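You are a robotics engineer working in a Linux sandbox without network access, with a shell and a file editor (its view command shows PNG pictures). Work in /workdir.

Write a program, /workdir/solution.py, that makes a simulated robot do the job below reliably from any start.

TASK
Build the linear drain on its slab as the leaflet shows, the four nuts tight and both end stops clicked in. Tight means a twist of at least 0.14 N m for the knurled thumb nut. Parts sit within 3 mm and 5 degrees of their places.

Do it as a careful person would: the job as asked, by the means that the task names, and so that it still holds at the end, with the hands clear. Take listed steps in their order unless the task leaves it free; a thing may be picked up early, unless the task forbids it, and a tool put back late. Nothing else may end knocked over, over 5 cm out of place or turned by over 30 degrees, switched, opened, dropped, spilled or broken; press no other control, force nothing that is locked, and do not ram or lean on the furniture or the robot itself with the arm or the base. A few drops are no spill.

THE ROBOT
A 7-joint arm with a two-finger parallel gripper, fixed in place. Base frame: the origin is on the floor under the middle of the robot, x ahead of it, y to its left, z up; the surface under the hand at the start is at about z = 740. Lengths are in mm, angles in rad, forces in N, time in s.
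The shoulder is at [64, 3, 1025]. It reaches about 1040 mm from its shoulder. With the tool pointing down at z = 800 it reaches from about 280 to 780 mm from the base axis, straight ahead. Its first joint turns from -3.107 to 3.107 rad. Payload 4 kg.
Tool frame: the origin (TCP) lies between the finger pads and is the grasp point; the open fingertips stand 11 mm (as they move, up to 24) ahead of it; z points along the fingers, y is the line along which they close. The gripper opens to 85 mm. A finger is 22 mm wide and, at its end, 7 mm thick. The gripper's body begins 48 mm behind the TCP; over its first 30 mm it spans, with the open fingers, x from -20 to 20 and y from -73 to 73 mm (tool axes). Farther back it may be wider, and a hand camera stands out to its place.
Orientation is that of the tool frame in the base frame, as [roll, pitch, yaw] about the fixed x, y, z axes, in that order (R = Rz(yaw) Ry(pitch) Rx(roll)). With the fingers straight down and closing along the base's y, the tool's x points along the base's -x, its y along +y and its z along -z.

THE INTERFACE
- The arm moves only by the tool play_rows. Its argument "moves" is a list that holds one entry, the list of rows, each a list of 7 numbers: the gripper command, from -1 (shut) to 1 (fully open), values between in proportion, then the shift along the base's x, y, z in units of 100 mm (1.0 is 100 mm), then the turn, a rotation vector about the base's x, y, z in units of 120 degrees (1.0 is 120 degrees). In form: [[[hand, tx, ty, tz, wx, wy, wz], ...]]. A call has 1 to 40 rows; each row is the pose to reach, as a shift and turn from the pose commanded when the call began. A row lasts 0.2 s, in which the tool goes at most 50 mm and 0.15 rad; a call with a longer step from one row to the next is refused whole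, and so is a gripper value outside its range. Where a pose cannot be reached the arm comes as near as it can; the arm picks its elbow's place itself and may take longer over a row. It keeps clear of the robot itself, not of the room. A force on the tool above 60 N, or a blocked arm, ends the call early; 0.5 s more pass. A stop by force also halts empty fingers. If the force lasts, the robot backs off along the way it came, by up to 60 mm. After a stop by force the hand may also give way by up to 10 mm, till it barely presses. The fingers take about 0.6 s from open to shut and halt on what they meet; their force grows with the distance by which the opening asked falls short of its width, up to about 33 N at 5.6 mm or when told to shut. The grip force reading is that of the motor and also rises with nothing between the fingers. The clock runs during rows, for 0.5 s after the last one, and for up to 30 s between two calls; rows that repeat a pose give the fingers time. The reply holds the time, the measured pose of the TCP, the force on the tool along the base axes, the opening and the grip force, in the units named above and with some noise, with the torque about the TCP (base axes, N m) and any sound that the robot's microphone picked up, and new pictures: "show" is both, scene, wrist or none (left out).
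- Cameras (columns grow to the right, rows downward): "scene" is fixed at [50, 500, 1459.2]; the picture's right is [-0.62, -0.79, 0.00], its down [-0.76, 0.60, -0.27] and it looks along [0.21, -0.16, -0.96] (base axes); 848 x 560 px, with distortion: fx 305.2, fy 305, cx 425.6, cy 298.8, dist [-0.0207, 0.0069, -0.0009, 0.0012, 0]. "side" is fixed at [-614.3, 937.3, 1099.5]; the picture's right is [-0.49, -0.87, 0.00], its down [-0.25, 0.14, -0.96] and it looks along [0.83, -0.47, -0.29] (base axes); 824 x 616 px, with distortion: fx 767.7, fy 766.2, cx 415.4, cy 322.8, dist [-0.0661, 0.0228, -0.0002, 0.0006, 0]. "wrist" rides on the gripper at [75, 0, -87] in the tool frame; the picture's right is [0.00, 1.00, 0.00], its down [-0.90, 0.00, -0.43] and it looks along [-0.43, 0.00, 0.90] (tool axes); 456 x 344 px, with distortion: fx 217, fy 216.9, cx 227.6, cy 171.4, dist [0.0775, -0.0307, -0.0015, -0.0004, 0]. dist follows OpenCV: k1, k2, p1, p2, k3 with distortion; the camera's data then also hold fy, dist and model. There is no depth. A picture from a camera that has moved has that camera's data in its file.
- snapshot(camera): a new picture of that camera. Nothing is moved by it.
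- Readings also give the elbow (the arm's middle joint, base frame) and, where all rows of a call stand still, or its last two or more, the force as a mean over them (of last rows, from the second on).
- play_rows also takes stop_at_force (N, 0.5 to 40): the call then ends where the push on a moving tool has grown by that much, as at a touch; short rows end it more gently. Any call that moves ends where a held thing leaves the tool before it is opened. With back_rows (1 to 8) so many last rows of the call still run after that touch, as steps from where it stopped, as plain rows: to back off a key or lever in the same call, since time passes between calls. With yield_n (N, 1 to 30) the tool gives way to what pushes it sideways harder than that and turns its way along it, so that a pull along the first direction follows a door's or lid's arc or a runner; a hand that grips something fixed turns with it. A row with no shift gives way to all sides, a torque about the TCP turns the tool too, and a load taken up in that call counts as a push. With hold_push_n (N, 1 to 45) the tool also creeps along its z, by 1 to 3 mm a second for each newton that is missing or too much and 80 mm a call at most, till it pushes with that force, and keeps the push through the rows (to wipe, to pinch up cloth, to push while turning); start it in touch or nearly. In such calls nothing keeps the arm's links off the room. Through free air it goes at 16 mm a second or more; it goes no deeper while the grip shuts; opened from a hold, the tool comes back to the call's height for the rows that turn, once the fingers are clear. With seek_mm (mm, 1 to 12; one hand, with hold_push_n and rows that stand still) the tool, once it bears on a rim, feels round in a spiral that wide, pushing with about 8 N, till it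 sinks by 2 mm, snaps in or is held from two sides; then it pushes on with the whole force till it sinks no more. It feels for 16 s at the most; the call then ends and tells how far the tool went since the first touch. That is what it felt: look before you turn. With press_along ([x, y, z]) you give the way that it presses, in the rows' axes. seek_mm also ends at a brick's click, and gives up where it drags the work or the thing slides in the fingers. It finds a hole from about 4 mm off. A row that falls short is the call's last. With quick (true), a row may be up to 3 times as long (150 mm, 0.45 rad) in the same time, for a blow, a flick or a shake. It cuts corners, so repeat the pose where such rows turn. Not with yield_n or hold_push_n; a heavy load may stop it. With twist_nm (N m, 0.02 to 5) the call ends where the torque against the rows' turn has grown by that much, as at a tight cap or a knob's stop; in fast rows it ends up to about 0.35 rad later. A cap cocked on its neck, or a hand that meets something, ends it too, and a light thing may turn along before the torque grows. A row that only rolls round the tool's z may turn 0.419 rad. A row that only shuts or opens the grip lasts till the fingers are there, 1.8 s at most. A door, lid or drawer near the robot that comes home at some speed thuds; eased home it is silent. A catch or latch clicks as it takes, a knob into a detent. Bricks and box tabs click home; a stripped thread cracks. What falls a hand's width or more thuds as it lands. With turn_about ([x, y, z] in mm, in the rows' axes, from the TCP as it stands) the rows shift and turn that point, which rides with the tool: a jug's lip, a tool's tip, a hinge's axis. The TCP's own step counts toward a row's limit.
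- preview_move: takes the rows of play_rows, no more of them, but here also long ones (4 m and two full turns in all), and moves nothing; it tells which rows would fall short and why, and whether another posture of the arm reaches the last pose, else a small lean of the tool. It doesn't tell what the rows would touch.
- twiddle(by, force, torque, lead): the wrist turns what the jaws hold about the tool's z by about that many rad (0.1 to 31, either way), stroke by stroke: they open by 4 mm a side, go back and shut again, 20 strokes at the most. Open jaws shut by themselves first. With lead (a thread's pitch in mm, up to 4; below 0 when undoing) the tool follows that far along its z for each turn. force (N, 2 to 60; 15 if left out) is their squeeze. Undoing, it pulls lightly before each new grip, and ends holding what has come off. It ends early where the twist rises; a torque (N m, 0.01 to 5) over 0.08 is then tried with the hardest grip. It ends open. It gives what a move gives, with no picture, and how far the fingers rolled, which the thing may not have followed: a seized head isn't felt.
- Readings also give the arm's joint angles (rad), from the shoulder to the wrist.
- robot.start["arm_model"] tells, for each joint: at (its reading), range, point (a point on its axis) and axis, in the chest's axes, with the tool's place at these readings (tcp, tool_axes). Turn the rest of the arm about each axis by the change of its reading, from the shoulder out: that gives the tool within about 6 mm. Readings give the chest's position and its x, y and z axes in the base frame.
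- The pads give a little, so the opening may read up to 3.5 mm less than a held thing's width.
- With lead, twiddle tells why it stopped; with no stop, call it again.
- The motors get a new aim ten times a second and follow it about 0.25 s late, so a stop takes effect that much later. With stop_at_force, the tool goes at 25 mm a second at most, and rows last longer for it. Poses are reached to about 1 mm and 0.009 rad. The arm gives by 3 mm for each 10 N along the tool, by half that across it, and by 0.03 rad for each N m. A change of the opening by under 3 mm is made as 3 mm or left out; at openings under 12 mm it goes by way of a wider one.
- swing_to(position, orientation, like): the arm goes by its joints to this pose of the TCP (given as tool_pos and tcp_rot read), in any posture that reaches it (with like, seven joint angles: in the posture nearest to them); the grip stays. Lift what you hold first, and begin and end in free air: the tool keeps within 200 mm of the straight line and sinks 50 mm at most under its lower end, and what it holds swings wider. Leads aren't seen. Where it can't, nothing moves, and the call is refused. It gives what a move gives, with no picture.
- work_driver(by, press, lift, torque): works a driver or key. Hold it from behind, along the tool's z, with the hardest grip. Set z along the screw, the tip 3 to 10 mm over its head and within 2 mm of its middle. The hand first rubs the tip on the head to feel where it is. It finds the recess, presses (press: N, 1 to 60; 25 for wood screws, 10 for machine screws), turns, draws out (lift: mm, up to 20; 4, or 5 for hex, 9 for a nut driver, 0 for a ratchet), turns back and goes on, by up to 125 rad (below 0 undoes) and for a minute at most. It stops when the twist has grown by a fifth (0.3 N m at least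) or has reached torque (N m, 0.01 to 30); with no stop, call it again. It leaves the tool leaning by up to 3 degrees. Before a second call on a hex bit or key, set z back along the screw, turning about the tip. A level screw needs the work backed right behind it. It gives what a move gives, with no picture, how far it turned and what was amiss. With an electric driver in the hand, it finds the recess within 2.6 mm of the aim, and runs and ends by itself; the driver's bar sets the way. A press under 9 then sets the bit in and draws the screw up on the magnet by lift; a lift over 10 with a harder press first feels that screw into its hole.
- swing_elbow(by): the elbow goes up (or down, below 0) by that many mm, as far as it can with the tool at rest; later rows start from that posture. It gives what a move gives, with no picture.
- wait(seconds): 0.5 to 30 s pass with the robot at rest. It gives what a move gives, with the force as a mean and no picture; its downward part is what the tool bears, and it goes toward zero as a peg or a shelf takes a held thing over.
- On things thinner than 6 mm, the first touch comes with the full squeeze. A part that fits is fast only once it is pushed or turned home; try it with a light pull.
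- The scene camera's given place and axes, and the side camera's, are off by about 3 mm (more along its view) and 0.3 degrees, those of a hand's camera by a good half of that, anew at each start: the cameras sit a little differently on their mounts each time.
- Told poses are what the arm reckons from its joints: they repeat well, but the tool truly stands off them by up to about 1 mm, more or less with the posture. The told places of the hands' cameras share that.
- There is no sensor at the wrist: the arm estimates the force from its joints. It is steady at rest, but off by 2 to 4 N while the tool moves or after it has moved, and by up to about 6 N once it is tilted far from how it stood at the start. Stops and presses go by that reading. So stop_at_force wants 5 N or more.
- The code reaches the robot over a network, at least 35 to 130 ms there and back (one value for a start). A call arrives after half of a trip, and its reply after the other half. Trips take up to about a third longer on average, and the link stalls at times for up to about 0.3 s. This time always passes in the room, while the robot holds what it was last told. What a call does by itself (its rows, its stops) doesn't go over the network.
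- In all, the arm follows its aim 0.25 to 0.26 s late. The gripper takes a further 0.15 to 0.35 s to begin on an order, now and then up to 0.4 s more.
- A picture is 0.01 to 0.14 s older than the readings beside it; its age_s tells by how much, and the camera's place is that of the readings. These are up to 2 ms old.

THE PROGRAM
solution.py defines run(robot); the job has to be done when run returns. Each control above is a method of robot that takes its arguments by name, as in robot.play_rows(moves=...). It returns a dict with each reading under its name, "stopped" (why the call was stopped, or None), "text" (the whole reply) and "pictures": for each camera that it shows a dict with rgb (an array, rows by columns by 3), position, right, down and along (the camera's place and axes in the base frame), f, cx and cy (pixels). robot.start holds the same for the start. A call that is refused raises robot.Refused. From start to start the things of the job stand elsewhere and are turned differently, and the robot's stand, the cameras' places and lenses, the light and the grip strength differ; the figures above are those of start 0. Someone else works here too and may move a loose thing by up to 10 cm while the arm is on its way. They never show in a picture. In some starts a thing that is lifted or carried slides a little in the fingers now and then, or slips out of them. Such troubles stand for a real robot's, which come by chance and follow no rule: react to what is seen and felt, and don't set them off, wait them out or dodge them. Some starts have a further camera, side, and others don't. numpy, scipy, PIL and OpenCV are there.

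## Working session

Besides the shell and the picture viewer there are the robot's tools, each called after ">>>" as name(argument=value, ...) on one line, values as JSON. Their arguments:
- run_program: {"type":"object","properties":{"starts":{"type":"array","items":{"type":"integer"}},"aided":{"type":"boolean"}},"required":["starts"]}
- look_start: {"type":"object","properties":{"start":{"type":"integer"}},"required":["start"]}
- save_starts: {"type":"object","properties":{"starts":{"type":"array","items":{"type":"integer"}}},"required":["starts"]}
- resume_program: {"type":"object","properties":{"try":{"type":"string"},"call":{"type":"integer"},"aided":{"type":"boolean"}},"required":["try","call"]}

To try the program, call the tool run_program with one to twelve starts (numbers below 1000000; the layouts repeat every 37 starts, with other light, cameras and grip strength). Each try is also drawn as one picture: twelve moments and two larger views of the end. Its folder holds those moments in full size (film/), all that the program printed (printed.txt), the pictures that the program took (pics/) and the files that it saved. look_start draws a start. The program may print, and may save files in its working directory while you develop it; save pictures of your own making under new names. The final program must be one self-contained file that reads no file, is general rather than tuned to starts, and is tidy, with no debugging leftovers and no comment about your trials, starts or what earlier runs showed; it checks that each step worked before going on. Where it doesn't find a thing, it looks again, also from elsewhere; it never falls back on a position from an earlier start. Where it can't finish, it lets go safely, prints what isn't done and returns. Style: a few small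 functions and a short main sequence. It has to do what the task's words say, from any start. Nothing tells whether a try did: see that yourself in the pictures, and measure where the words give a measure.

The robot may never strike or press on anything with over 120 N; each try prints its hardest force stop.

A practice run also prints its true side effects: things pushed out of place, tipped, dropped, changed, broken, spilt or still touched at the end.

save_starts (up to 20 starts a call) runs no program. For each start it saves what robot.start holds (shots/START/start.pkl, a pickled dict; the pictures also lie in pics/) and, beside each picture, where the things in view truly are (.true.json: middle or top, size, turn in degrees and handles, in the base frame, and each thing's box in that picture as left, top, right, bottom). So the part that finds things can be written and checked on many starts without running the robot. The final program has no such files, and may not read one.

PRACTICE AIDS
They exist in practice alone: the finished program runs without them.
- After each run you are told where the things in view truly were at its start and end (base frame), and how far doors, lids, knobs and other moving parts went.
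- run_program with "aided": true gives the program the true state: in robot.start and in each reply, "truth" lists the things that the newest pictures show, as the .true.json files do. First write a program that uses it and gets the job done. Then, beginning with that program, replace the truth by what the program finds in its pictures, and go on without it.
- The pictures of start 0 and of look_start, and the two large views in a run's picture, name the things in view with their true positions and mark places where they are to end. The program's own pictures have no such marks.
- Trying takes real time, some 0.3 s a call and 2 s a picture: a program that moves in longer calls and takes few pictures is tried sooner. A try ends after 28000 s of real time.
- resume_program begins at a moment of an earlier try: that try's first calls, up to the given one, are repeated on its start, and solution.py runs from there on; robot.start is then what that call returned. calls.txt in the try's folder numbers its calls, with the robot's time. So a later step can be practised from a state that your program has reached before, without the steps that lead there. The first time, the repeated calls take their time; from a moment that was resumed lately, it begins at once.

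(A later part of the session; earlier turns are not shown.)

```bash
cd /workdir/dev; wc -l p*.py; cat p9_job.py
```

```text
  149 p1_geo.py
   75 p2_shapes.py
  164 p3_view.py
  187 p4_find.py
  184 p5_arm.py
  144 p6_bench.py
  170 p7_grasp.py
  123 p8_hand.py
  199 p9_job.py
 1395 total
from p8_hand import *


# ---------------------------------------------------------------- the job

# For each kind, in the leaflet's order: what it is built on, where its underside sits on that, how high over its seat
# it first meets something, the push that it is given, and the places on its top where its height is felt afterwards.
Step = namedtuple('Step', 'host spots entry push tops')
STEPS = {
    'seal': Step('slab', [(0, 0, 8)], 14, 12, []),
    'sleeve': Step('slab', [(x, y, 0) for x, y in STUDS], 48, 0, []),
    'channel': Step('slab', [(0, 0, 12)], 18, 15, []),
    'nut': Step('slab', [(x, y, 35) for x, y in STUDS], 13, 0, [(0, 0, 14)]),
    'end stop': Step('channel', [(131 * side, 0, -0.5) for side in SIDES], 24, 32, [(0, 0, 16)]),
    'trap': Step('channel', [(0, 0, -18.7)], 17, 15, []),
    'sieve': Step('channel', [(0, 0, -7.3)], 16, 0, [(0, 0, 15)]),
    'bridge': Step('channel', [(70 * side, 0, -0.5) for side in SIDES], 24, 0, [(0, 0, 9.75)]),
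    'carrier': Step('channel', [(0, 0, 23)], 9, 0, [(66 * side, 0, -0.2) for side in SIDES]),
    'strip': Step('carrier', [(x, 0, -0.2) for x in (0, 81, -81)], 12, 0, [(0, 0, 6)]),
}
THREAD, TWIST, TRIES = 6.5, 0.22, 10


def host_of(bench, kind):
    return next(thing for thing in [bench.slab, *bench.built] if thing.kind == STEPS[kind].host)


def seat_of(bench, kind, spot):
    return host_of(bench, kind).pose @ pose(spot + Z * SHAPES[kind].half[2])


def line_up(load, local):
    """Holds the part just over its seat, and returns the seat as the picture from there shows it."""
    bench, kind = load.bench, load.thing.kind
    host = host_of(bench, kind)
    view = load.carry(shifted(host.pose @ local, Z * (STEPS[kind].entry + 7)))
    blockers = [thing for thing in [*bench.built, Thing(kind, view.tool @ load.held)] if thing is not host]
    seen, borne, length = fit([view], host.shape, host.pose, (1, 1, 0.2, 0, 0, 0.2), 4, blockers)
    note('host', difference(seen, host.pose)[[0, 1, 2, 5]] * [1, 1, 1, 57], borne, length)  # DEV
    if host.kind == 'channel':
        host.pose = seen
    return seen @ local


def lower(load, goal):
    """Lets the part down into its seat, feeling for the way if it catches. Tells whether it got there."""
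    arm, kind = load.arm, load.thing.kind
    step, tool = STEPS[kind], load.tool_for(goal)
    home = tool[2, 3] + {'nut': THREAD + 2.3, 'end stop': 5, 'strip': 3}.get(kind, 3.7)
    arm.move(shifted(tool, Z * (step.entry + 4)), 5)
    arm.move(shifted(tool, -Z), 2, stop_at_force=6)
    note('lowered', difference(arm.pose, tool)[:3])  # DEV
    if load.in_hand() and arm.pose[2, 3] > home:
        arm.stay(10, hold_push_n=10, seek_mm=3, press_along=[0, 0, -1])
        note('sought', difference(arm.pose, tool)[:3])  # DEV
    if load.in_hand() and step.push and arm.pose[2, 3] < home + 3:
        arm.stay(8, hold_push_n=step.push, press_along=[0, 0, -1])
        note('pushed', difference(arm.pose, tool)[:3])  # DEV
    load.check()
    down = arm.pose[2, 3] < home
    if not down:
        arm.move(shifted(tool, Z * (step.entry + 10)), 5)
    return down


def screw(arm, by, lead):
    """Turns the nut between the fingers, and tells whether it took the full twist."""
    arm.call('twiddle', by=by, force=15, torque=TWIST, lead=lead)
    arm.opening = arm.width
    return 'torque asked for' in str(arm.reply['stopped'])


def withdraw(arm):
    """Lifts the hand and rolls the wrist away from its stops."""
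    arm.move(shifted(arm.aim, Z * 30), 8)
    arm.move(nudged(arm.aim, np.r_[0, 0, 0, -0.4 * arm.reply['joint angles'][6] * Z]))


def install(bench, kind, spot):
    seat = seat_of(bench, kind, spot)
    load = fetch(bench, kind, seat)
    local = inverse(host_of(bench, kind).pose) @ load.grasp.goal
    if not any(lower(load, line_up(load, local)) for _ in range(3)):
        raise Mishap(f'the {kind} does not go into its seat')
    if kind == 'nut':
        screw(bench.arm, 4, 1.0)
        bench.load = None
        withdraw(bench.arm)
    else:
        load.let_go(load.grasp.release)


def seated(bench, kind, spot):
    """The part, if one of two pictures shows it at its seat."""
    seat = shifted(seat_of(bench, kind, spot), Z * THREAD * (kind == 'nut') / 2)
    for aside in (0, 45):
        view = bench.view_of(seat[:3, 3] + aside * seat[:3, 1], max(160, 1.5 * SHAPES[kind].radius) + aside, Thing(kind, seat))
        search = Search([view], kind, bench.bare, [bench.slab, *bench.built])
        search.focus(seat[:3, 3])
        thing = search.trial(seat, (1.5, 1.5, 0.2 + 2 * (kind == 'nut'), 0, 0, 1.5))
        note('inspected', kind, difference(thing.pose, seat)[[0, 1, 2, 5]] * [1, 1, 1, 57], thing.score)  # DEV
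        if thing.score > 0.55 and np.linalg.norm(thing.place[:2] - seat[:2, 3]) < 3.5:
            return thing
    return None


def reach_for(bench, seat, point, width, opening):
    """Brings the fingertips down to a point on a seated part, closing along the channel."""
    arm = bench.arm
    tool = min((seat @ tool_at(np.array(point), pointing_down(yaw), width) for yaw in CROSSWISE), key=strain)
    arm.opening = opening
    arm.travel(shifted(tool, Z * 16), bench.ground())
    arm.move(tool, 2.5, stop_at_force=6)
    return tool


def press(bench, seat, point, push=5):
    """Presses on a part with shut fingers, and tells how far it stands over its seat there."""
    arm = bench.arm
    tool = reach_for(bench, seat, point, 0, 0)
    arm.stay(8, hold_push_n=push)
    proud = arm.pose[2, 3] - tool[2, 3]
    note('pressed', proud)  # DEV
    arm.move(shifted(arm.aim, Z * 25), 5)
    return proud


def tighten(bench, seat):
    """Screws a nut down until it takes the twist. One that binds on the way is backed off again."""
    reach_for(bench, seat, 8 * Z, 22, 34)
    tight = any(screw(bench.arm, 25, 0.2) for _ in range(4))
    withdraw(bench.arm)
    down = tight and press(bench, seat, STEPS['nut'].tops[0]) < 2
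    if not down:
        reach_for(bench, seat, 10 * Z, 22, 34)
        screw(bench.arm, -31, -0.5)
        bench.arm.grip(34)
        withdraw(bench.arm)
    return down


def secure(bench, kind, seat):
    """Tightens or clicks a part in where that is called for, and feels whether it is right down."""
    note('heard', bench.arm.heard)  # DEV
    if kind == 'nut':
        return tighten(bench, seat)
    if kind == 'end stop' and bench.arm.heard.rfind('snap') <= bench.arm.heard.rfind('pop'):
        press(bench, seat, STEPS[kind].tops[0], 42)
    return all(-3.5 < press(bench, seat, point) < 1.6 for point in STEPS[kind].tops)


def attempt(bench, kind, spot):
    """One try at building a part in. After a mishap it first frees the hand and sees where the part has gone."""
    if bench.load:
        bench.load.put_aside()
    lost = bench.mishaps and bench.missing(kind)
    thing = lost and seated(bench, kind, spot)
    if not thing:
        if lost:
            bench.look_round(kind)
        install(bench, kind, spot)
        thing = seated(bench, kind, spot)
    if not thing:
        raise Mishap(f'the {kind} is not in its seat')
    bench.built.append(thing)
    if not secure(bench, kind, seat_of(bench, kind, spot)):
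        bench.loose.append(bench.built.pop())
        raise Mishap(f'the {kind} is not fast in its seat')


def build(bench, kind, spot):
    """Builds one part in, trying again after mishaps."""
    bench.arm.heard = ''
    for bench.mishaps in range(TRIES):
        try:
            return attempt(bench, kind, spot)
        except Mishap as mishap:
            note('MISHAP', mishap)  # DEV
            if bench.mishaps == TRIES - 1:
                raise


def run(robot):
    arm, bench = Arm(robot), None
    work = [(kind, spot) for kind, step in STEPS.items() for spot in step.spots]
    try:
        bench = dev_bench(globals(), arm, work)  # DEV
        bench = bench or Bench(arm)
        while work:
            save_state(bench)  # DEV
            build(bench, *work[0])
            work.pop(0)
        save_state(bench)  # DEV
        print('The drain is built.')
    except Mishap as mishap:
        print(f'Stopped, as {mishap}. Not done: {", ".join(kind for kind, _ in work)}.')
        if bench and bench.load:
            bench.load.put_aside()
    arm.move(shifted(arm.aim, Z * 80))
```

```bash
cd /workdir/dev; cat p7_grasp.py p8_hand.py
```

```text
from p6_bench import *


# ---------------------------------------------------------------- choosing grasps

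# held is the part's pose in tool axes and goal its pose where it is let go.
Grasp = namedtuple('Grasp', 'cost width held opening goal release')

# For building, a part is held from above: its width there, the tool's yaws and tilts on it,
# and where the fingertips are from its middle, across the grip and upward. The seal is held by its wall.
ANY_YAW, LENGTHWISE, CROSSWISE = range(0, 360, 15), (0, 180), (90, 270)
TOP_GRIPS = {
    'seal': (9, ANY_YAW, [0], (23, 4)),
    'sleeve': (17, ANY_YAW, [0], (0, 2)),
    'channel': (58, LENGTHWISE, [0, 8, 16, 24, 32], (0, 9)),
    'nut': (22, ANY_YAW, [0], (0, 5.5)),
    'end stop': (10, CROSSWISE, [0], (0, 3)),
    'trap': (43.2, ANY_YAW, [0], (0, 5.5)),
    'sieve': (12, ANY_YAW, [0], (0, 5.5)),
    'bridge': (16, CROSSWISE, [0], (0, 0.5)),
    'carrier': (46, LENGTHWISE, [0, 8, 16], (0, -2.5)),
    'strip': (39, LENGTHWISE, [0, 10], (0, 0.5)),
}

# For turning a part over, it is pinched along one of its axes: the width there, the axis and the height of the pinch.
PINCHES = {
    'channel': [(58, Y, 15)],
    'end stop': [(10, X, 0), (51, Y, 0), (32, Z, 0)],
    'bridge': [(16, X, 4), (51, Y, 0), (10, Z, 4.75)],
    'carrier': [(46, Y, 0), (9, Z, 0)],
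    'strip': [(79, X, 0), (39, Y, 0), (12, Z, 0)],
}
WIDEST_AT = {'seal': 7, 'sleeve': 0, 'nut': 5, 'trap': 8.5, 'sieve': 1.8}
REVERSIBLE = ('sleeve', 'end stop', 'strip')


def tool_at(tips, axes, width):
    return pose(tips - axes[:, 2] * fingertip(width), axes)


def room_for(tool, width, ground):
    """The cost of gripping something at this tool pose, and how far the fingers may be open there."""
    effort = strain(tool)
    for cramped, (play, margin) in enumerate(((7, 4), (5, 2.5), (3.5, 1.5), (2.5, 0.5))):
        opening = min(OPEN, round(width + 2 * play))
        if effort < np.inf and ground.clearance(tool, *hand_points(round(width), opening, margin)) > 0.8:
            return effort + cramped / 2, opening
    return np.inf, OPEN


def tilt_of(kind, place):
    tilt = angle(place[:3, 2], Z)
    return min(tilt, 180 - tilt) if kind in REVERSIBLE else tilt


def top_grips(kind):
    """Each way to hold a part from above, as a cost, the width and the part's pose in tool axes."""
    width, yaws, tilts, tips = TOP_GRIPS[kind]
    return [(tilt / 30 + rise, width, inverse(tool_at(turn(Z, yaw) @ (0, *tips) + rise * Z, pointing_down(yaw, tilt), width)))
            for yaw, tilt, rise in product(yaws, tilts, (0, 1.5))]


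def building_grasp(bench, thing, seat):
    """The best grasp from above with which the part can go straight to its seat, or None."""
    if angle(thing.pose[:3, 2], Z) > 32:
        return None
    ground, grasps = bench.ground(thing), []
    goals = [seat @ pose(axes=turn(Z, yaw)) for yaw in (ANY_YAW if thing.kind in ROUND else LENGTHWISE)]
    for cost, width, held in top_grips(thing.kind):
        effort, opening = room_for(thing.pose @ inverse(held), width, ground)
        if effort < np.inf:
            ends = [(*room_for(shifted(goal @ inverse(held), 3 * Z), width, ground), goal) for goal in goals]
            more, release, goal = min(ends, key=lambda end: end[0])
            grasps.append(Grasp(cost + effort + more + bench.whim(), width, held, opening, goal, release))
    return min((grasp for grasp in grasps if grasp.cost < np.inf), key=lambda grasp: grasp.cost, default=None)


def pinches(kind, place):
    """Width, middle and direction of each way in which the fingers can close on a part about level."""
    axes, half = place[:3, :3], SHAPES[kind].half
    ways = [(width, apply(place, Z * height), side * axes @ axis)
            for width, axis, height in PINCHES.get(kind, [(2 * half[2], Z, 0)]) for side in SIDES]
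    if kind in ROUND:
        level, waist = unit(np.cross(axes[:, 2], Z + 1e-3 * X)), apply(place, Z * WIDEST_AT[kind])
        ways += [(2 * half[0], waist, turn(axes[:, 2], spin) @ level) for spin in range(0, 360, 20)]
    return [way for way in ways if abs(way[2][2]) < 0.45]


def side_grips(kind, place, depths=(9, 6, 4, 2.5, 1, -0.5, -2)):
    """Each way to pinch a part as it lies, as a cost, the width and the part's pose in tool axes."""
    for (width, middle, across), tilt in product(pinches(kind, place), (-36, -30, -25, -15, 0, 15, 30, 45, 55, 62)):
        down = unit(across * across[2] - Z)
        axes = np.array([np.cross(across, down), across, down]).T @ turn(Y, tilt)
        for depth in depths:
            if depth + 8 * np.sin(np.radians(abs(tilt))) > 1.9:
                held = inverse(tool_at(middle + depth * axes[:, 2], axes, width)) @ place
                yield abs(tilt) / 60 + (9 - depth) ** 2 / 32 + 3 * abs(across[2]) + 2 * (width > 70), width, held


def resting_tilts(kind, held):
    """The tool's tilts at which a held part would rest on level ground, each with a cost for what is left to do."""
    x, _, z = held[:3, 0] if abs(held[1, 2]) > 0.7 else held[:3, 2]
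    if kind in ROUND and abs(held[1, 2]) > 0.7:
        return [(tilt, 7.5 + tilt / 60) for tilt in (0, 20)]
    tilts = []
    for step in (0, 90, -90, 180) + (72, -72) * (kind in ('seal', 'trap', 'sieve')):
        tilt = wrapped(np.degrees(np.arctan2(x, -z)) + step)
        turned = pose(axes=pointing_down(0, tilt)) @ held
        tall = kind not in ROUND and kind != 'channel' and (SHAPES[kind].corners @ turned[2, :3]).max() > 18
        if -37 < tilt < 66:
            tilts.append((tilt, tilt_of(kind, turned) / 12 + 20 * tall + abs(tilt) / 60))
    return tilts


def onward_grips(kind, place):
    """The grips that get a part further from the way it rests."""
    if tilt_of(kind, place) < 25:
        flip = pose(axes=turn(X, 180 * (place[2, 2] < 0)))
        return [(width, held @ flip) for cost, width, held in top_grips(kind) if cost < 1.5][::1 + 2 * (kind in ROUND)]
    return [(width, held) for _, width, held in side_grips(kind, place, (4, -0.5))
            if any(cost < tilt_of(kind, place) / 12 - 4 for _, cost in resting_tilts(kind, held))]


def free_spots(bench, thing, ground):
    """Level places with room around them, spread apart, each with a cost for how unhandy it is."""
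    spots = apply(bench.slab.pose, np.c_[grid(11, 45), np.zeros(91 * 91)])
    spots[:, 2] = bench.bare(spots)
    disc = grid(0.1, 10)[np.linalg.norm(grid(0.1, 10), axis=1) <= 1]
    size = np.linalg.norm(thing.shape.half[:2]) if thing.kind not in ROUND else thing.shape.radius
    inner, outer = (ground(spots[:, None, :2] + disc * (size + more)) - spots[:, 2:] for more in (7, 26))
    inset, radius = ground(spots, ground.inset), np.linalg.norm((spots - SHOULDER)[:, :2], axis=1)
    cost = np.linalg.norm(spots - thing.place, axis=1) / 800 + (90 - inset).clip(0) / 60 + (radius - 560).clip(0) / 150
    cost[(np.abs(inner).max(1) > 1) | (outer.max(1) > 1) | (inset < size + 28)] = np.inf
    chosen = []
    while len(chosen) < 24 and cost.min() < np.inf:
        chosen.append((cost.min() + bench.whim(), spots[cost.argmin()]))
        cost[np.linalg.norm(spots - chosen[-1][1], axis=1) < 40] = np.inf
    return chosen


def landing(kind, held, width, tilt, spots, ground):
    """Cost, opening and pose for the best way to set a held part down, so that it can be taken again."""
    ends, best = [], (np.inf, OPEN, None)
    for (cost, spot), yaw in product(spots, range(0, 360, 30)):
        axes = pointing_down(yaw, tilt) @ held[:3, :3]
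        goal = pose(spot - Z * (SHAPES[kind].corners @ axes[2]).min(), axes)
        effort, release = room_for(goal @ inverse(held), width, ground)
        ends.append((cost + effort, release, goal))
    grips = onward_grips(kind, pose(axes=pointing_down(0, tilt)) @ held)
    for cost, release, goal in sorted(ends, key=lambda end: end[0])[:80]:
        if cost < best[0] - 0.3:
            cost += min([6] + [room_for(goal @ inverse(grip), span, ground)[0] for span, grip in grips])
            best = min(best, (cost, release, goal), key=lambda end: end[0])
    return best


def turning_grasp(bench, thing):
    """The best grasp for moving a part to a free place and setting it down as near upright as one turn gets it."""
    ground, options, grasps = bench.ground(thing), {}, []
    for cost, width, held in side_grips(thing.kind, thing.pose):
        effort, opening = room_for(thing.pose @ inverse(held), width, ground)
        for tilt, more in resting_tilts(thing.kind, held) if effort < np.inf else ():
            option, alike = (cost + effort + more + bench.whim(), width, held, opening, tilt), (round(tilt), round(more), width)
            options[alike] = min(options.get(alike, option), option, key=lambda entry: entry[0])
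    spots = free_spots(bench, thing, ground)
    for cost, width, held, opening, tilt in sorted(options.values(), key=lambda option: option[0]):
        if not grasps or cost < min(grasp.cost for grasp in grasps) - 1:
            more, release, goal = landing(thing.kind, held, width, tilt, spots, ground)
            grasps.append(Grasp(cost + more, width, held, opening, goal, release))
    return min((grasp for grasp in grasps if grasp.cost < np.inf), key=lambda grasp: grasp.cost, default=None)
from p7_grasp import *


# ---------------------------------------------------------------- taking, carrying and letting go

class Load:
    """A part and the hand's hold on it."""

    def __init__(self, bench, thing, grasp):
        self.bench, self.arm, self.thing, self.grasp, self.held = bench, bench.arm, thing, grasp, grasp.held

    def tool_for(self, place):
        return place @ inverse(self.held)

    def over(self, tool):
        """A pose above the tool's from which the fingers can slide down past the part."""
        up = unit(Z - tool[:3, 1] * tool[2, 1])
        return shifted(tool, up / up[2] * max(15, 6 - self.bench.ground().clearance(tool, *hand_points(0, OPEN, 0))))

    def in_hand(self):
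        return self.arm.opening == 0 and max(self.grasp.width - 5, 3) < self.arm.width < self.grasp.width + 3.5

    def check(self):
        if not self.in_hand():
            raise Mishap(f'the {self.thing.kind} is not in the fingers')

    def take(self, view):
        """Looks once more from just above the part, grips it and lifts it."""
        arm, bench, thing = self.arm, self.bench, self.thing
        arm.travel(self.over(self.tool_for(thing.pose)), bench.ground())
        views = [arm.look(), view]
        if not (bench.refit(thing, views[:1]) and bench.refit(thing, views)):
            raise Mishap(f'the {thing.kind} has moved')
        tool = self.tool_for(thing.pose)
        above, arm.opening, bench.load = self.over(tool), self.grasp.opening, self
        if not (arm.follow(arm.line(arm.aim, above) + [above] * 4) and arm.move(tool, 4, stop_at_force=8)):
            raise Mishap(f'the fingers did not get round the {thing.kind}')
        arm.grip(0)
        self.held = shifted(self.held, apply(inverse(arm.pose), tool[:3, 3]) * (1, 0, 1))
        self.check()
        bench.loose.remove(thing)
        arm.move(above, 8)
        self.check()

    def regard(self, view):
        """Finds out how the part sits in the fingers, where it may have slid or tipped."""
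        search, tool, slack = Search([view], self.thing.kind, self.bench.bare), view.tool, (1, 0.15, 1, 0.2, 1.5, 0.2)
        if search.focus(tool[:3, 3]):
            slides = np.array(list(product(range(-6, 7, 2), [0], range(-4, 13, 2), [0], np.radians(range(-16, 17, 4)), [0])))
            poses = np.array([tool @ nudged(self.held, slide) for slide in slides])
            likeliest = poses[(search.rate(poses) - np.abs(slides) @ (0.015, 0, 0.006, 0, 0.25, 0)).argmax()]
            kept, slid = (search.trial(place, slack, (3, 2), tool[:3, :3]) for place in (tool @ self.held, likeliest))
            note('held', self.thing.kind, *[x for t in (kept, slid) for x in (difference(inverse(tool) @ t.pose, self.held)[[0, 1, 2, 4]] * [1, 1, 1, 57], t.score)])  # DEV
            self.held = inverse(tool) @ (slid if slid.score > kept.score + 0.14 else kept).pose

    def carry(self, place):
        """Brings the part to a pose and returns the view from there."""
        arrived = self.arm.travel(self.tool_for(place), self.bench.ground(), apply(self.held, self.thing.shape.points))
        self.check()
        if not arrived:
            raise Mishap(f'the arm did not get there with the {self.thing.kind}')
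        view = self.arm.look()
        self.regard(view)
        return view

    def let_go(self, opening):
        self.arm.grip(opening)
        self.bench.load = None
        self.arm.move(shifted(self.arm.aim, Z * 30), 8)

    def set_down(self, place, opening):
        self.carry(shifted(place, Z * 10))
        self.arm.move(self.tool_for(place), 2, stop_at_force=6)
        self.let_go(opening)
        self.bench.loose.append(Thing(self.thing.kind, place))

    def put_aside(self):
        """Frees the hand after a mishap."""
        arm, kind, ground = self.arm, self.thing.kind, self.bench.ground()
        if self.in_hand() and self.thing not in self.bench.loose:
            arm.move(shifted(arm.aim, Z * 25), 8)
            tilt, _ = min(resting_tilts(kind, self.held), key=lambda entry: abs(entry[0]), default=(0, 0))
            spots = free_spots(self.bench, Thing(kind, arm.pose @ self.held), ground)
            cost, opening, place = landing(kind, self.held, self.grasp.width, tilt, spots, ground)
            with suppress(Mishap):
                if cost < np.inf:
                    return self.set_down(place, opening)
            if self.in_hand():
                arm.move(shifted(arm.aim, -Z * min(100, arm.aim[2, 3] - TABLE)), 2.5, stop_at_force=6)
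        self.let_go(max(self.grasp.opening, arm.width + 4))


def turn_over(bench, thing, view):
    """Moves a part to a free place and sets it down there nearer to upright."""
    grasp = turning_grasp(bench, thing)
    if grasp is None:
        raise Mishap(f'there is no way to grip the {thing.kind}')
    note('turning', thing, grasp.cost, grasp.width, grasp.opening, 'tool', (thing.pose @ inverse(grasp.held))[:3, 1:3].T.ravel(), Thing(thing.kind, grasp.goal), (grasp.goal @ inverse(grasp.held))[:3, 2])  # DEV
    load = Load(bench, thing, grasp)
    load.take(view)
    load.set_down(grasp.goal, grasp.release)


def fetch(bench, kind, seat):
    """Takes a part of the kind from above, turning it upright first if need be."""
    for _ in range(6):
        things = bench.find(kind)
        if not things:
            raise Mishap(f'no {kind} is to be seen')
        thing = min(things, key=lambda other: tilt_of(kind, other.pose) / 30 - other.place[2] / 20 + 3 * bench.whim())
        view = bench.look_at(thing)
        if thing not in bench.loose:
            continue
        if kind in REVERSIBLE and thing.pose[2, 2] < 0:
            thing.pose = thing.pose @ pose(axes=turn(X, 180))
        grasp = building_grasp(bench, thing, seat)
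        if grasp:
            note('building', thing, grasp.cost, grasp.opening, grasp.release, heading((thing.pose @ inverse(grasp.held))[:3, 0]), heading((grasp.goal @ inverse(grasp.held))[:3, 0]))  # DEV
            load = Load(bench, thing, grasp)
            load.take(view)
            return load
        turn_over(bench, thing, view)
    raise Mishap(f'the {kind} does not stay where it is put')
```

```bash
cd /workdir/dev; cat p1_geo.py p2_shapes.py p3_view.py
```

```text
from collections import namedtuple
from contextlib import suppress
from functools import cached_property, lru_cache
from itertools import product

import cv2
import numpy as np
from scipy import ndimage
from scipy.spatial.transform import Rotation
from scipy.stats import qmc

import sys; sys.path.insert(0, '/workdir/dev'); from devlog import *  # DEV
X, Y, Z = np.eye(3)


# ---------------------------------------------------------------- geometry

def unit(v):
    return v / (np.linalg.norm(v, axis=-1, keepdims=True) + 1e-12)


def turn(axis, degrees):
    return Rotation.from_rotvec(np.radians(degrees) * np.asarray(axis, float)).as_matrix()


def pose(place=(0, 0, 0), axes=np.eye(3)):
    matrix = np.eye(4)
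    matrix[:3, :3], matrix[:3, 3] = axes, place
    return matrix


def inverse(matrix):
    return pose(-matrix[:3, :3].T @ matrix[:3, 3], matrix[:3, :3].T)


def apply(matrix, points):
    """The points carried by a pose, or by each of a stack of poses."""
    if matrix.ndim == 3:
        return points @ matrix[:, :3, :3].transpose(0, 2, 1) + matrix[:, None, :3, 3]
    return np.asarray(points, float) @ matrix[:3, :3].T + matrix[:3, 3]


def shifted(matrix, shift):
    return pose(matrix[:3, 3] + shift, matrix[:3, :3])


def nudged(matrix, step):
    """The pose shifted by step[:3] and turned by the rotation vector step[3:], in base axes."""
    return pose(matrix[:3, 3] + step[:3], Rotation.from_rotvec(step[3:]).as_matrix() @ matrix[:3, :3])


def difference(goal, now):
    """The step that nudges one pose to another."""
    return np.r_[goal[:3, 3] - now[:3, 3], Rotation.from_matrix(goal[:3, :3] @ now[:3, :3].T).as_rotvec()]


def angle(a, b):
    return np.degrees(np.arccos(np.clip(unit(a) @ unit(b), -1, 1)))


def signed_angle(a, b, axis):
    return np.degrees(np.arctan2(np.cross(a, b) @ axis, a @ b))


def wrapped(degrees, period=360):
    return (degrees + period / 2) % period - period / 2


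def swing(a, b):
    """The least turn that takes one direction to another, as a rotation vector."""
    return unit(np.cross(a, b)) * np.radians(angle(a, b))


def heading(v):
    return np.degrees(np.arctan2(v[1], v[0]))


def box(xs, ys, zs):
    corners = np.array([(x, y, z) for x in sorted(xs) for y in sorted(ys) for z in sorted(zs)], float)
    return corners, [(0, 1, 3, 2), (4, 6, 7, 5), (0, 4, 5, 1), (2, 3, 7, 6), (0, 2, 6, 4), (1, 5, 7, 3)]


def lathe(profile, at=(0, 0), sides=32):
    """A (radius, height) profile, running upward on the outside, spun about z."""
    spin = np.arange(sides) * 2 * np.pi / sides
    points = np.array([(at[0] + r * np.cos(a), at[1] + r * np.sin(a), z) for r, z in profile for a in spin])
    rings = [sides * profile.index(point) for point in profile]
    return points, [(low + k, low + (k + 1) % sides, high + (k + 1) % sides, high + k)
                    for low, high in zip(rings, rings[1:]) for k in range(sides)]


def edge_samples(points, faces, spacing):
    """Points along a mesh's creases, each with its stretch of edge and the normals on both sides."""
    quads, sides, samples = points[np.array(faces)], {}, []
    for face, normal in zip(faces, unit(np.cross(quads[:, 2] - quads[:, 0], quads[:, 3] - quads[:, 1]))):
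        for a, b in zip(face, face[1:] + face[:1]):
            sides.setdefault((min(a, b), max(a, b)), []).append(normal)
    for (a, b), pair in sides.items():
        along = points[b] - points[a]
        if len(pair) == 2 and pair[0] @ pair[1] < 0.9999 and along @ along > 1e-6:
            count = max(1, round(np.linalg.norm(along) / spacing))
            samples += [(points[a] + along * (k + 0.5) / count, along / count, *pair) for k in range(count)]
    return samples


class Shape:
    """A solid of boxes and turned pieces, its origin half way up if centred. Dim pieces show no edges."""

    def __init__(self, pieces, dim=(), spacing=2.5, centred=True, shiny=False):
        heights = np.concatenate([points[:, 2] for points, _ in [*pieces, *dim]])
        lift = Z * (heights.min() + heights.max()) / 2 * centred
        pieces, self.shiny = [(points - lift, faces) for points, faces in pieces], shiny
        self.quads = np.concatenate([points[np.array(faces)] for points, faces in pieces]
                                    + [points[np.array(faces)] - lift for points, faces in dim])
        self.corners = np.unique(self.quads.reshape(-1, 3).round(3), axis=0)
        self.half, self.radius = self.corners.max(0), np.linalg.norm(self.corners, axis=1).max()
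        samples = np.array([sample for piece in pieces for sample in edge_samples(*piece, spacing)])
        for block in (points for points, _ in pieces if len(points) == 8):
            for side in (0.02, -0.02):
                beside = samples[:, 0] + side * (samples[:, 2] - samples[:, 3])
                samples = samples[~np.all((beside > block[0]) & (beside < block[7]), 1)]
        self.points, self.stretches, self.left, self.right = samples.transpose(1, 0, 2)
        self.sharp = np.sum(self.left * self.right, 1) < 0.8
        margin = 2 + self.radius / 12
        self.probes = qmc.scale(qmc.Halton(3, scramble=False).random(160), self.corners.min(0) - margin, self.half + margin)

    def depth(self, eye, points):
        """Where the sight lines from eye to the points first meet the solid (1 is at the point)."""
        quads = self.quads - eye
        normals = np.cross(quads[:, 2] - quads[:, 0], quads[:, 3] - quads[:, 1])
        offsets = np.sum(normals * quads[:, 0], 1)
        quads, normals, offsets = quads[offsets < 0], normals[offsets < 0], offsets[offsets < 0]
        rays = points - eye
        walls = np.cross(quads, np.roll(quads, -1, 1))
        hit = rays @ walls[:, 0].T <= 1e-6
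        for k in (1, 2, 3):
            hit &= rays @ walls[:, k].T <= 1e-6
        ray, face = np.nonzero(hit)
        first = np.full(len(rays), np.inf)
        np.minimum.at(first, ray, offsets[face] / np.minimum(np.sum(rays[ray] * normals[face], 1), -1e-9))
        return first

    def edges(self, eye):
        """Indices of the edge samples seen from eye, and which of them lie on the outline."""
        sight = eye - self.points
        left, right = np.sum(self.left * sight, 1) > 0, np.sum(self.right * sight, 1) > 0
        index = np.flatnonzero((left != right) | (left & self.sharp))
        first = self.depth(eye, self.points[index] + 0.2 * unit(self.left[index] + self.right[index]))
        return index[first > 0.997], np.isinf(first[first > 0.997])
from p1_geo import *


# ---------------------------------------------------------------- what the things look like

SIDES = (1, -1)
STUDS = [(85 * a, 56.5 * b) for a in SIDES for b in SIDES]


def slab_shape():
    return Shape([box((-170, 170), (-95, 95), (-20, 0)), lathe([(31, 0), (31, 22), (25, 22), (25, 1.5), (0, 1.5)])]
                 + [lathe([(2.8, 0), (2.8, 48), (0, 48)], at, 12) for at in STUDS], spacing=4, centred=False)


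def hole(radius, top, at=(0, 0)):
    return lathe([(radius + 0.05, top + 0.05), (radius, top + 0.05), (radius, top)], at)


def channel_shape():
    rims = [box((-140, 140), (26 * a, 29 * a), (46.9, 47)) for a in SIDES]
    lugs = [box((x - 12, x + 12), (28 * np.sign(y), 68 * np.sign(y)), (22.9, 23)) for x, y in STUDS]
    walls = [box((-140, 140), (26 * a, 29 * a), (20, 46.9)) for a in SIDES]
    return Shape(rims + lugs + [hole(17, 23)] + [hole(4, 23, at) for at in STUDS],
                 walls + [box((-140, 140), (-26, 26), (20, 23)), lathe([(0, 0), (20, 0), (20, 20)])], 4, shiny=True)


def carrier_shape():
    def frame(low, high):
        return ([box((-125, 125), (21 * a, 23 * a), (low, high)) for a in SIDES]
                + [box((123 * a, 125 * a), (-21, 21), (low, high)) for a in SIDES])
    return Shape(frame(8.9, 9), frame(0, 8.9) + [box((-123, 123), (-21, 21), (0, 4.3))], 4, shiny=True)


def bridge_shape():
    return Shape([box((-8, 8), (-25.5, 25.5), (13.5, 23.5))]
                 + [box((-8, 8), (15 * a, 24.7 * a), (0, 13.5)) for a in SIDES]
                 + [box((-8, 8), (23.5 * a, 25.5 * a), (23.5, 27.5)) for a in SIDES])


SHAPES = {
    'slab': slab_shape(),
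    'board': Shape([box((-165, 165), (-115, 115), (0, 12))], spacing=6),
    'pegs': Shape([lathe([(3.5, 6), (3.5, 19), (0, 19)], (-143.5, y), 12) for y in (-84, -28, 28, 84)], centred=False),
    'rails': Shape([box((104 * a, 116 * a), (2, 76), (6, 29.5)) for a in SIDES], centred=False),
    'seal': Shape([lathe([(20.4, 0), (24.6, 0), (24.6, 14), (28.1, 14), (28.1, 22), (21, 22), (20.4, 0)])]),
    'sleeve': Shape([lathe([(3.6, 0), (8.9, 0), (8.9, 32), (3.6, 32), (3.6, 0)], sides=24)]),
    'channel': channel_shape(),
    'nut': Shape([lathe([(3.1, 0), (7.2, 0), (7.2, 10), (11.4, 10), (11.4, 28), (3.1, 28), (3.1, 0)], sides=24)]),
    'end stop': Shape([box((-5, 5), (-25.5, 25.5), (0, 32))]),
    'trap': Shape([lathe([(0, 0), (15.8, 0), (16.5, 2), (16.5, 17), (22.3, 17), (22.3, 27), (15, 27), (14, 24), (14, 3)])],
                  [lathe([(14, 3), (0, 3)])]),
    'sieve': Shape([lathe([(0, 0), (12.5, 0), (13.5, 15.6), (19.4, 15.6), (19.4, 18), (6, 18), (6, 30), (0, 30)])]),
    'bridge': bridge_shape(),
    'carrier': carrier_shape(),
    'strip': Shape([box((-39.5, 39.5), (-19.5, 19.5), (0, 12))]),
}


def fingertip(width):
    """How far the fingertips stand ahead of the TCP."""
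    return 11 + 52 * (np.sqrt(1 - (width / 114.3 - 0.087) ** 2) - 0.755)


def finger_blocks(width):
    """Pads, fingers and their links in tool axes, as ranges of x, y and z."""
    tip, inner = fingertip(width), width / 2
    spans = ((11, inner, inner + 7, tip - 38, tip), (11, inner + 7, inner + 10, tip - 9, tip - 5),
             (10, inner + 7, inner + 13.5, tip - 42, tip - 9), (12, inner + 3, inner + 34, -60, tip - 39),
             (20, 0, 64 + inner / 4, -95, tip - 72 + inner / 3))
    return [((-x, x), (a * y0, a * y1), (z0, z1)) for x, y0, y1, z0, z1 in spans for a in SIDES]


# The palm with the wrist, the camera, the box opposite it and the arm's own camera.
BODY_BLOCKS = [((-38, 38), (-38, 38), (-350, -80)), ((38, 98), (-14, 14), (-125, -80)),
               ((-54, -38), (-24, 24), (-124, -80)), ((38, 80), (-48, 48), (-168, -141))]
from p2_shapes import *


# ---------------------------------------------------------------- pictures and fitting

# Ranges of warmth, greenness and lightness, as logarithms against the slab's grey.
TINTS = {
    'pale': ((-0.3, 0.3), (-0.08, 0.08), (-0.3, 0.45)),
    'brown': ((0.14, 0.68), (-0.11, 0.11), (-2, 0.6)),
    'wood': ((0.36, 0.65), (0.01, 0.11), (-1.0, 0.3)),
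    'blue': ((-2, -0.2), (-0.2, 0.05), (-2, 0.5)),
    'green': ((-0.4, 0.2), (0.12, 1), (-2, 0.5)),
    'orange': ((0.72, 3), (-0.2, 0.13), (-1.8, 0.5)),
    'stone': ((0.16, 0.37), (0.005, 0.085), (-0.15, 0.6)),
    'white': ((-0.16, 0.18), (-0.05, 0.07), (-0.3, 1)),
    'steel': ((-0.16, 0.16), (-0.05, 0.05), (-0.7, 1)),
    'grey': ((-0.2, 0.24), (-0.033, 0.04), (-1.3, 0.12)),
    'black': ((-0.16, 0.28), (-0.033, 0.04), (-3, -0.38)),
    'glossy': ((-0.16, 0.28), (-0.033, 0.04), (-3, -0.15)),
    'brass': ((0.58, 2), (0.06, 0.4), (-1.6, 0.6)),
}


class Camera:
    """What is learnt about the hand's camera: its mounting error and the colour of the light."""

    def __init__(self):
        self.error, self.grey = np.eye(4), np.full(3, 165.0)


class View:
    """One picture of the hand's camera, freed of distortion, with the fingers masked out."""

    def __init__(self, picture, tool, width, camera):
        axes = np.array([picture['right'], picture['down'], picture['along']]).T
        self.told, self.tool, self.camera = pose(picture['position'], Rotation.from_matrix(axes).as_matrix()), tool, camera
        self.focal = np.array([picture['f'], picture.get('fy', picture['f'])])
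        self.centre = np.array([picture['cx'], picture['cy']])
        lens = np.r_[np.c_[np.diag(self.focal), self.centre], [Z]]
        size = picture['rgb'].shape[1::-1]
        maps = cv2.initUndistortRectifyMap(lens, np.array(picture.get('dist', [0] * 5), float), None, lens, size, cv2.CV_32F)
        self.rgb = cv2.remap(picture['rgb'].astype(np.float32), *maps, cv2.INTER_CUBIC, borderMode=cv2.BORDER_REPLICATE)
        free = cv2.remap(np.ones(size[::-1], np.uint8), *maps, cv2.INTER_NEAREST)
        for block in finger_blocks(width):
            corners = self.project(apply(tool, box(*block)[0]))
            cv2.fillConvexPoly(free, cv2.convexHull(corners.round().astype(np.int32)), 0)
        self.free = cv2.erode(free, np.ones((5, 5), np.uint8), borderValue=0).astype(np.float32)

    def tint(self, name):
        """How well each pixel matches a named colour, from 0 to 1."""
        red, green, blue = np.log(cv2.GaussianBlur(self.rgb, (0, 0), 0.7).clip(0) / self.camera.grey + 0.08).transpose(2, 0, 1)
        match = self.free.copy()
        for value, (low, high), soft in zip((red - blue, green - (red + blue) / 2, (red + green + blue) / 3),
                                            TINTS[name], (0.08, 0.03, 0.2)):
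            match *= (np.minimum(value - low, high - value) / soft + 0.5).clip(0, 1)
        return match

    @cached_property
    def grain(self):
        """The way across the picture's edges, as cosine and sine of twice its angle."""
        smooth = np.log(cv2.GaussianBlur(self.rgb, (0, 0), 0.6).clip(0) + 25)
        across, down = (cv2.Sobel(smooth, cv2.CV_32F, k, 1 - k) / 8 for k in (1, 0))
        double = np.dstack([(across ** 2 - down ** 2).sum(2), 2 * (across * down).sum(2)])
        return cv2.GaussianBlur(double * (self.free / ((across ** 2 + down ** 2).sum(2) + 0.004))[..., None], (0, 0), 1)

    @property
    def pose(self):
        return self.told @ self.camera.error

    @property
    def eye(self):
        return self.pose[:3, 3]

    def project(self, points):
        local = apply(inverse(self.pose), points)
        return local[..., :2] / np.maximum(local[..., 2:], 1) * self.focal + self.centre

    def on_level(self, pixels, height):
        rays = np.c_[(np.asarray(pixels) - self.centre) / self.focal, np.ones(len(pixels))] @ self.pose[:3, :3].T
        return self.eye + rays * (height - self.eye[2]) / np.minimum(rays[:, 2:], -0.05)

    def sees(self, points):
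        return sample(self.free, self.project(points)) > 0.9


def sample(image, pixels, how=cv2.INTER_LINEAR):
    """The image's values at pixel positions, zero outside."""
    flat = np.asarray(pixels, np.float32).reshape(-1, 2)
    padded = np.concatenate([flat, np.zeros((256 - len(flat) % 256, 2), np.float32)]).reshape(-1, 256, 2)
    values = cv2.remap(image, padded, None, how).reshape((-1,) + image.shape[2:])
    return values[:len(flat)].reshape(np.shape(pixels)[:-1] + image.shape[2:])


def in_sight(view, points, blockers):
    """Which points are in the picture and hidden by none of the blocking things."""
    seen = view.sees(points)
    for thing in blockers:
        eye, local = apply(inverse(thing.pose), view.eye), apply(inverse(thing.pose), points)
        near = seen & (np.linalg.norm(np.cross(unit(local - eye), eye), axis=1) < thing.shape.radius)
        if near.any():
            seen[near] = thing.shape.depth(eye, local[near]) > 0.99
    return seen


def edge_matches(view, shape, place, reach, blockers):
    """For each visible edge point: the way across it, how far off the picture's edge is, its strength and weight."""
    index, _ = shape.edges(apply(inverse(place), view.eye))
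    index = index[in_sight(view, apply(place, shape.points[index]), blockers)]
    points = apply(place, shape.points[index])
    pixels = view.project(points)
    stretch = view.project(points + shape.stretches[index] @ place[:3, :3].T) - pixels
    along = unit(stretch)
    across = along[:, ::-1] * (-1, 1)
    steps = np.arange(-reach - 1, reach + 1.1, 0.5)
    lines = pixels[:, None] + steps[:, None] * across[:, None]
    ahead, middle, behind = (sample(view.rgb, lines + k * along[:, None], cv2.INTER_CUBIC) for k in (1, 0, -1))
    profile = (ahead + middle + behind) / 3
    slope = np.linalg.norm(profile[:, 2:] - profile[:, :-2], axis=2)
    askew = np.linalg.norm(ahead - behind, axis=2)[:, 2:-2] / 2
    before, peak, after = slope[:, :-2], slope[:, 1:-1], slope[:, 2:]
    clear = np.maximum(peak - askew - 1, 0) * (peak >= before) * (peak > after) * (sample(view.free, lines[:, 2:-2]) > 0.5)
    if shape.shiny:
        outward = view.project(points + (shape.left + shape.right)[index] * (1, 1, 0) @ place[:3, :3].T) - pixels
        clear *= (profile[:, 3:-1] - profile[:, 1:-3]).sum(2) * np.sum(outward * across, 1)[:, None] < 0
    strength = clear / (clear + 4 + 0.03 * profile[:, 2:-2].sum(2) / 3)
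    offsets = steps[2:-2] + 0.25 * (before - after) / np.minimum(before - 2 * peak + after, -1e-6)
    best = np.arange(len(index)), (strength ** 2 * np.exp(-(steps[2:-2] / reach) ** 2)).argmax(1)
    return points, across, offsets[best].clip(-reach, reach), strength[best], np.linalg.norm(stretch, axis=1).clip(0, 4)


def edge_slopes(view, points, across, middle):
    """How edge points move across their edges as the thing, and as the camera, shifts and turns."""
    local = apply(inverse(view.pose), points)
    flat = across * view.focal / local[:, 2:]
    slope = np.c_[flat, -np.sum(flat * local[:, :2], 1) / local[:, 2]]
    outer = slope @ view.pose[:3, :3].T
    return np.c_[outer, np.cross(points - middle, outer), -slope, -np.cross(local, slope)]


def fit(views, shape, start, slack, reach=4, blockers=(), axes=np.eye(3), calibrate=False):
    """Lays a shape's edges on those of the pictures. slack is the doubt in mm and degrees along and about the axes.

    Returns the pose, the share of its edges that the pictures bear out and their length in pixels."""
    spread = np.r_[slack[:3], np.radians(slack[3:]), np.array([3, 3, 3, 0.005, 0.005, 0.005]) * calibrate] + 1e-7
    basis = np.kron(np.diag([1, 1, 0, 0]), axes) + np.kron(np.diag([0, 0, 1, 1]), np.eye(3))
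    place, camera, state = start, views[0].camera, np.zeros(12)
    if calibrate:
        state[6:] = difference(camera.error, np.eye(4)) / spread[6:]
    for span in np.maximum(np.round(2 * reach * np.array([1, 1, 0.7, 0.5, 0.3, 0, 0])) / 2, 1.5):
        matches = [edge_matches(view, shape, place, span, blockers) for view in views]
        slopes = np.concatenate([edge_slopes(view, *match[:2], place[:3, 3]) for view, match in zip(views, matches)])
        slopes = slopes @ basis * spread
        offsets, strength, length = (np.concatenate([match[k] for match in matches]) for k in (2, 3, 4))
        step = np.zeros(12)
        for scale in (span, span / 2, span / 3, span / 3):
            weights = length * strength ** 2 / (1 + ((offsets - slopes @ step) / scale) ** 2) ** 2 / (4 * scale)
            step = np.linalg.solve((slopes.T * weights) @ slopes + np.eye(12), (slopes.T * weights) @ offsets - state)
        state += step
        change = basis @ (state * spread)
        place = nudged(start, change[:6])
        if calibrate:
            camera.error = nudged(np.eye(4), change[6:])
    borne = length * strength * np.exp(-((offsets - slopes @ step) / 0.9) ** 2)
    return place, borne.sum() / (length.sum() + 20), length.sum()
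```

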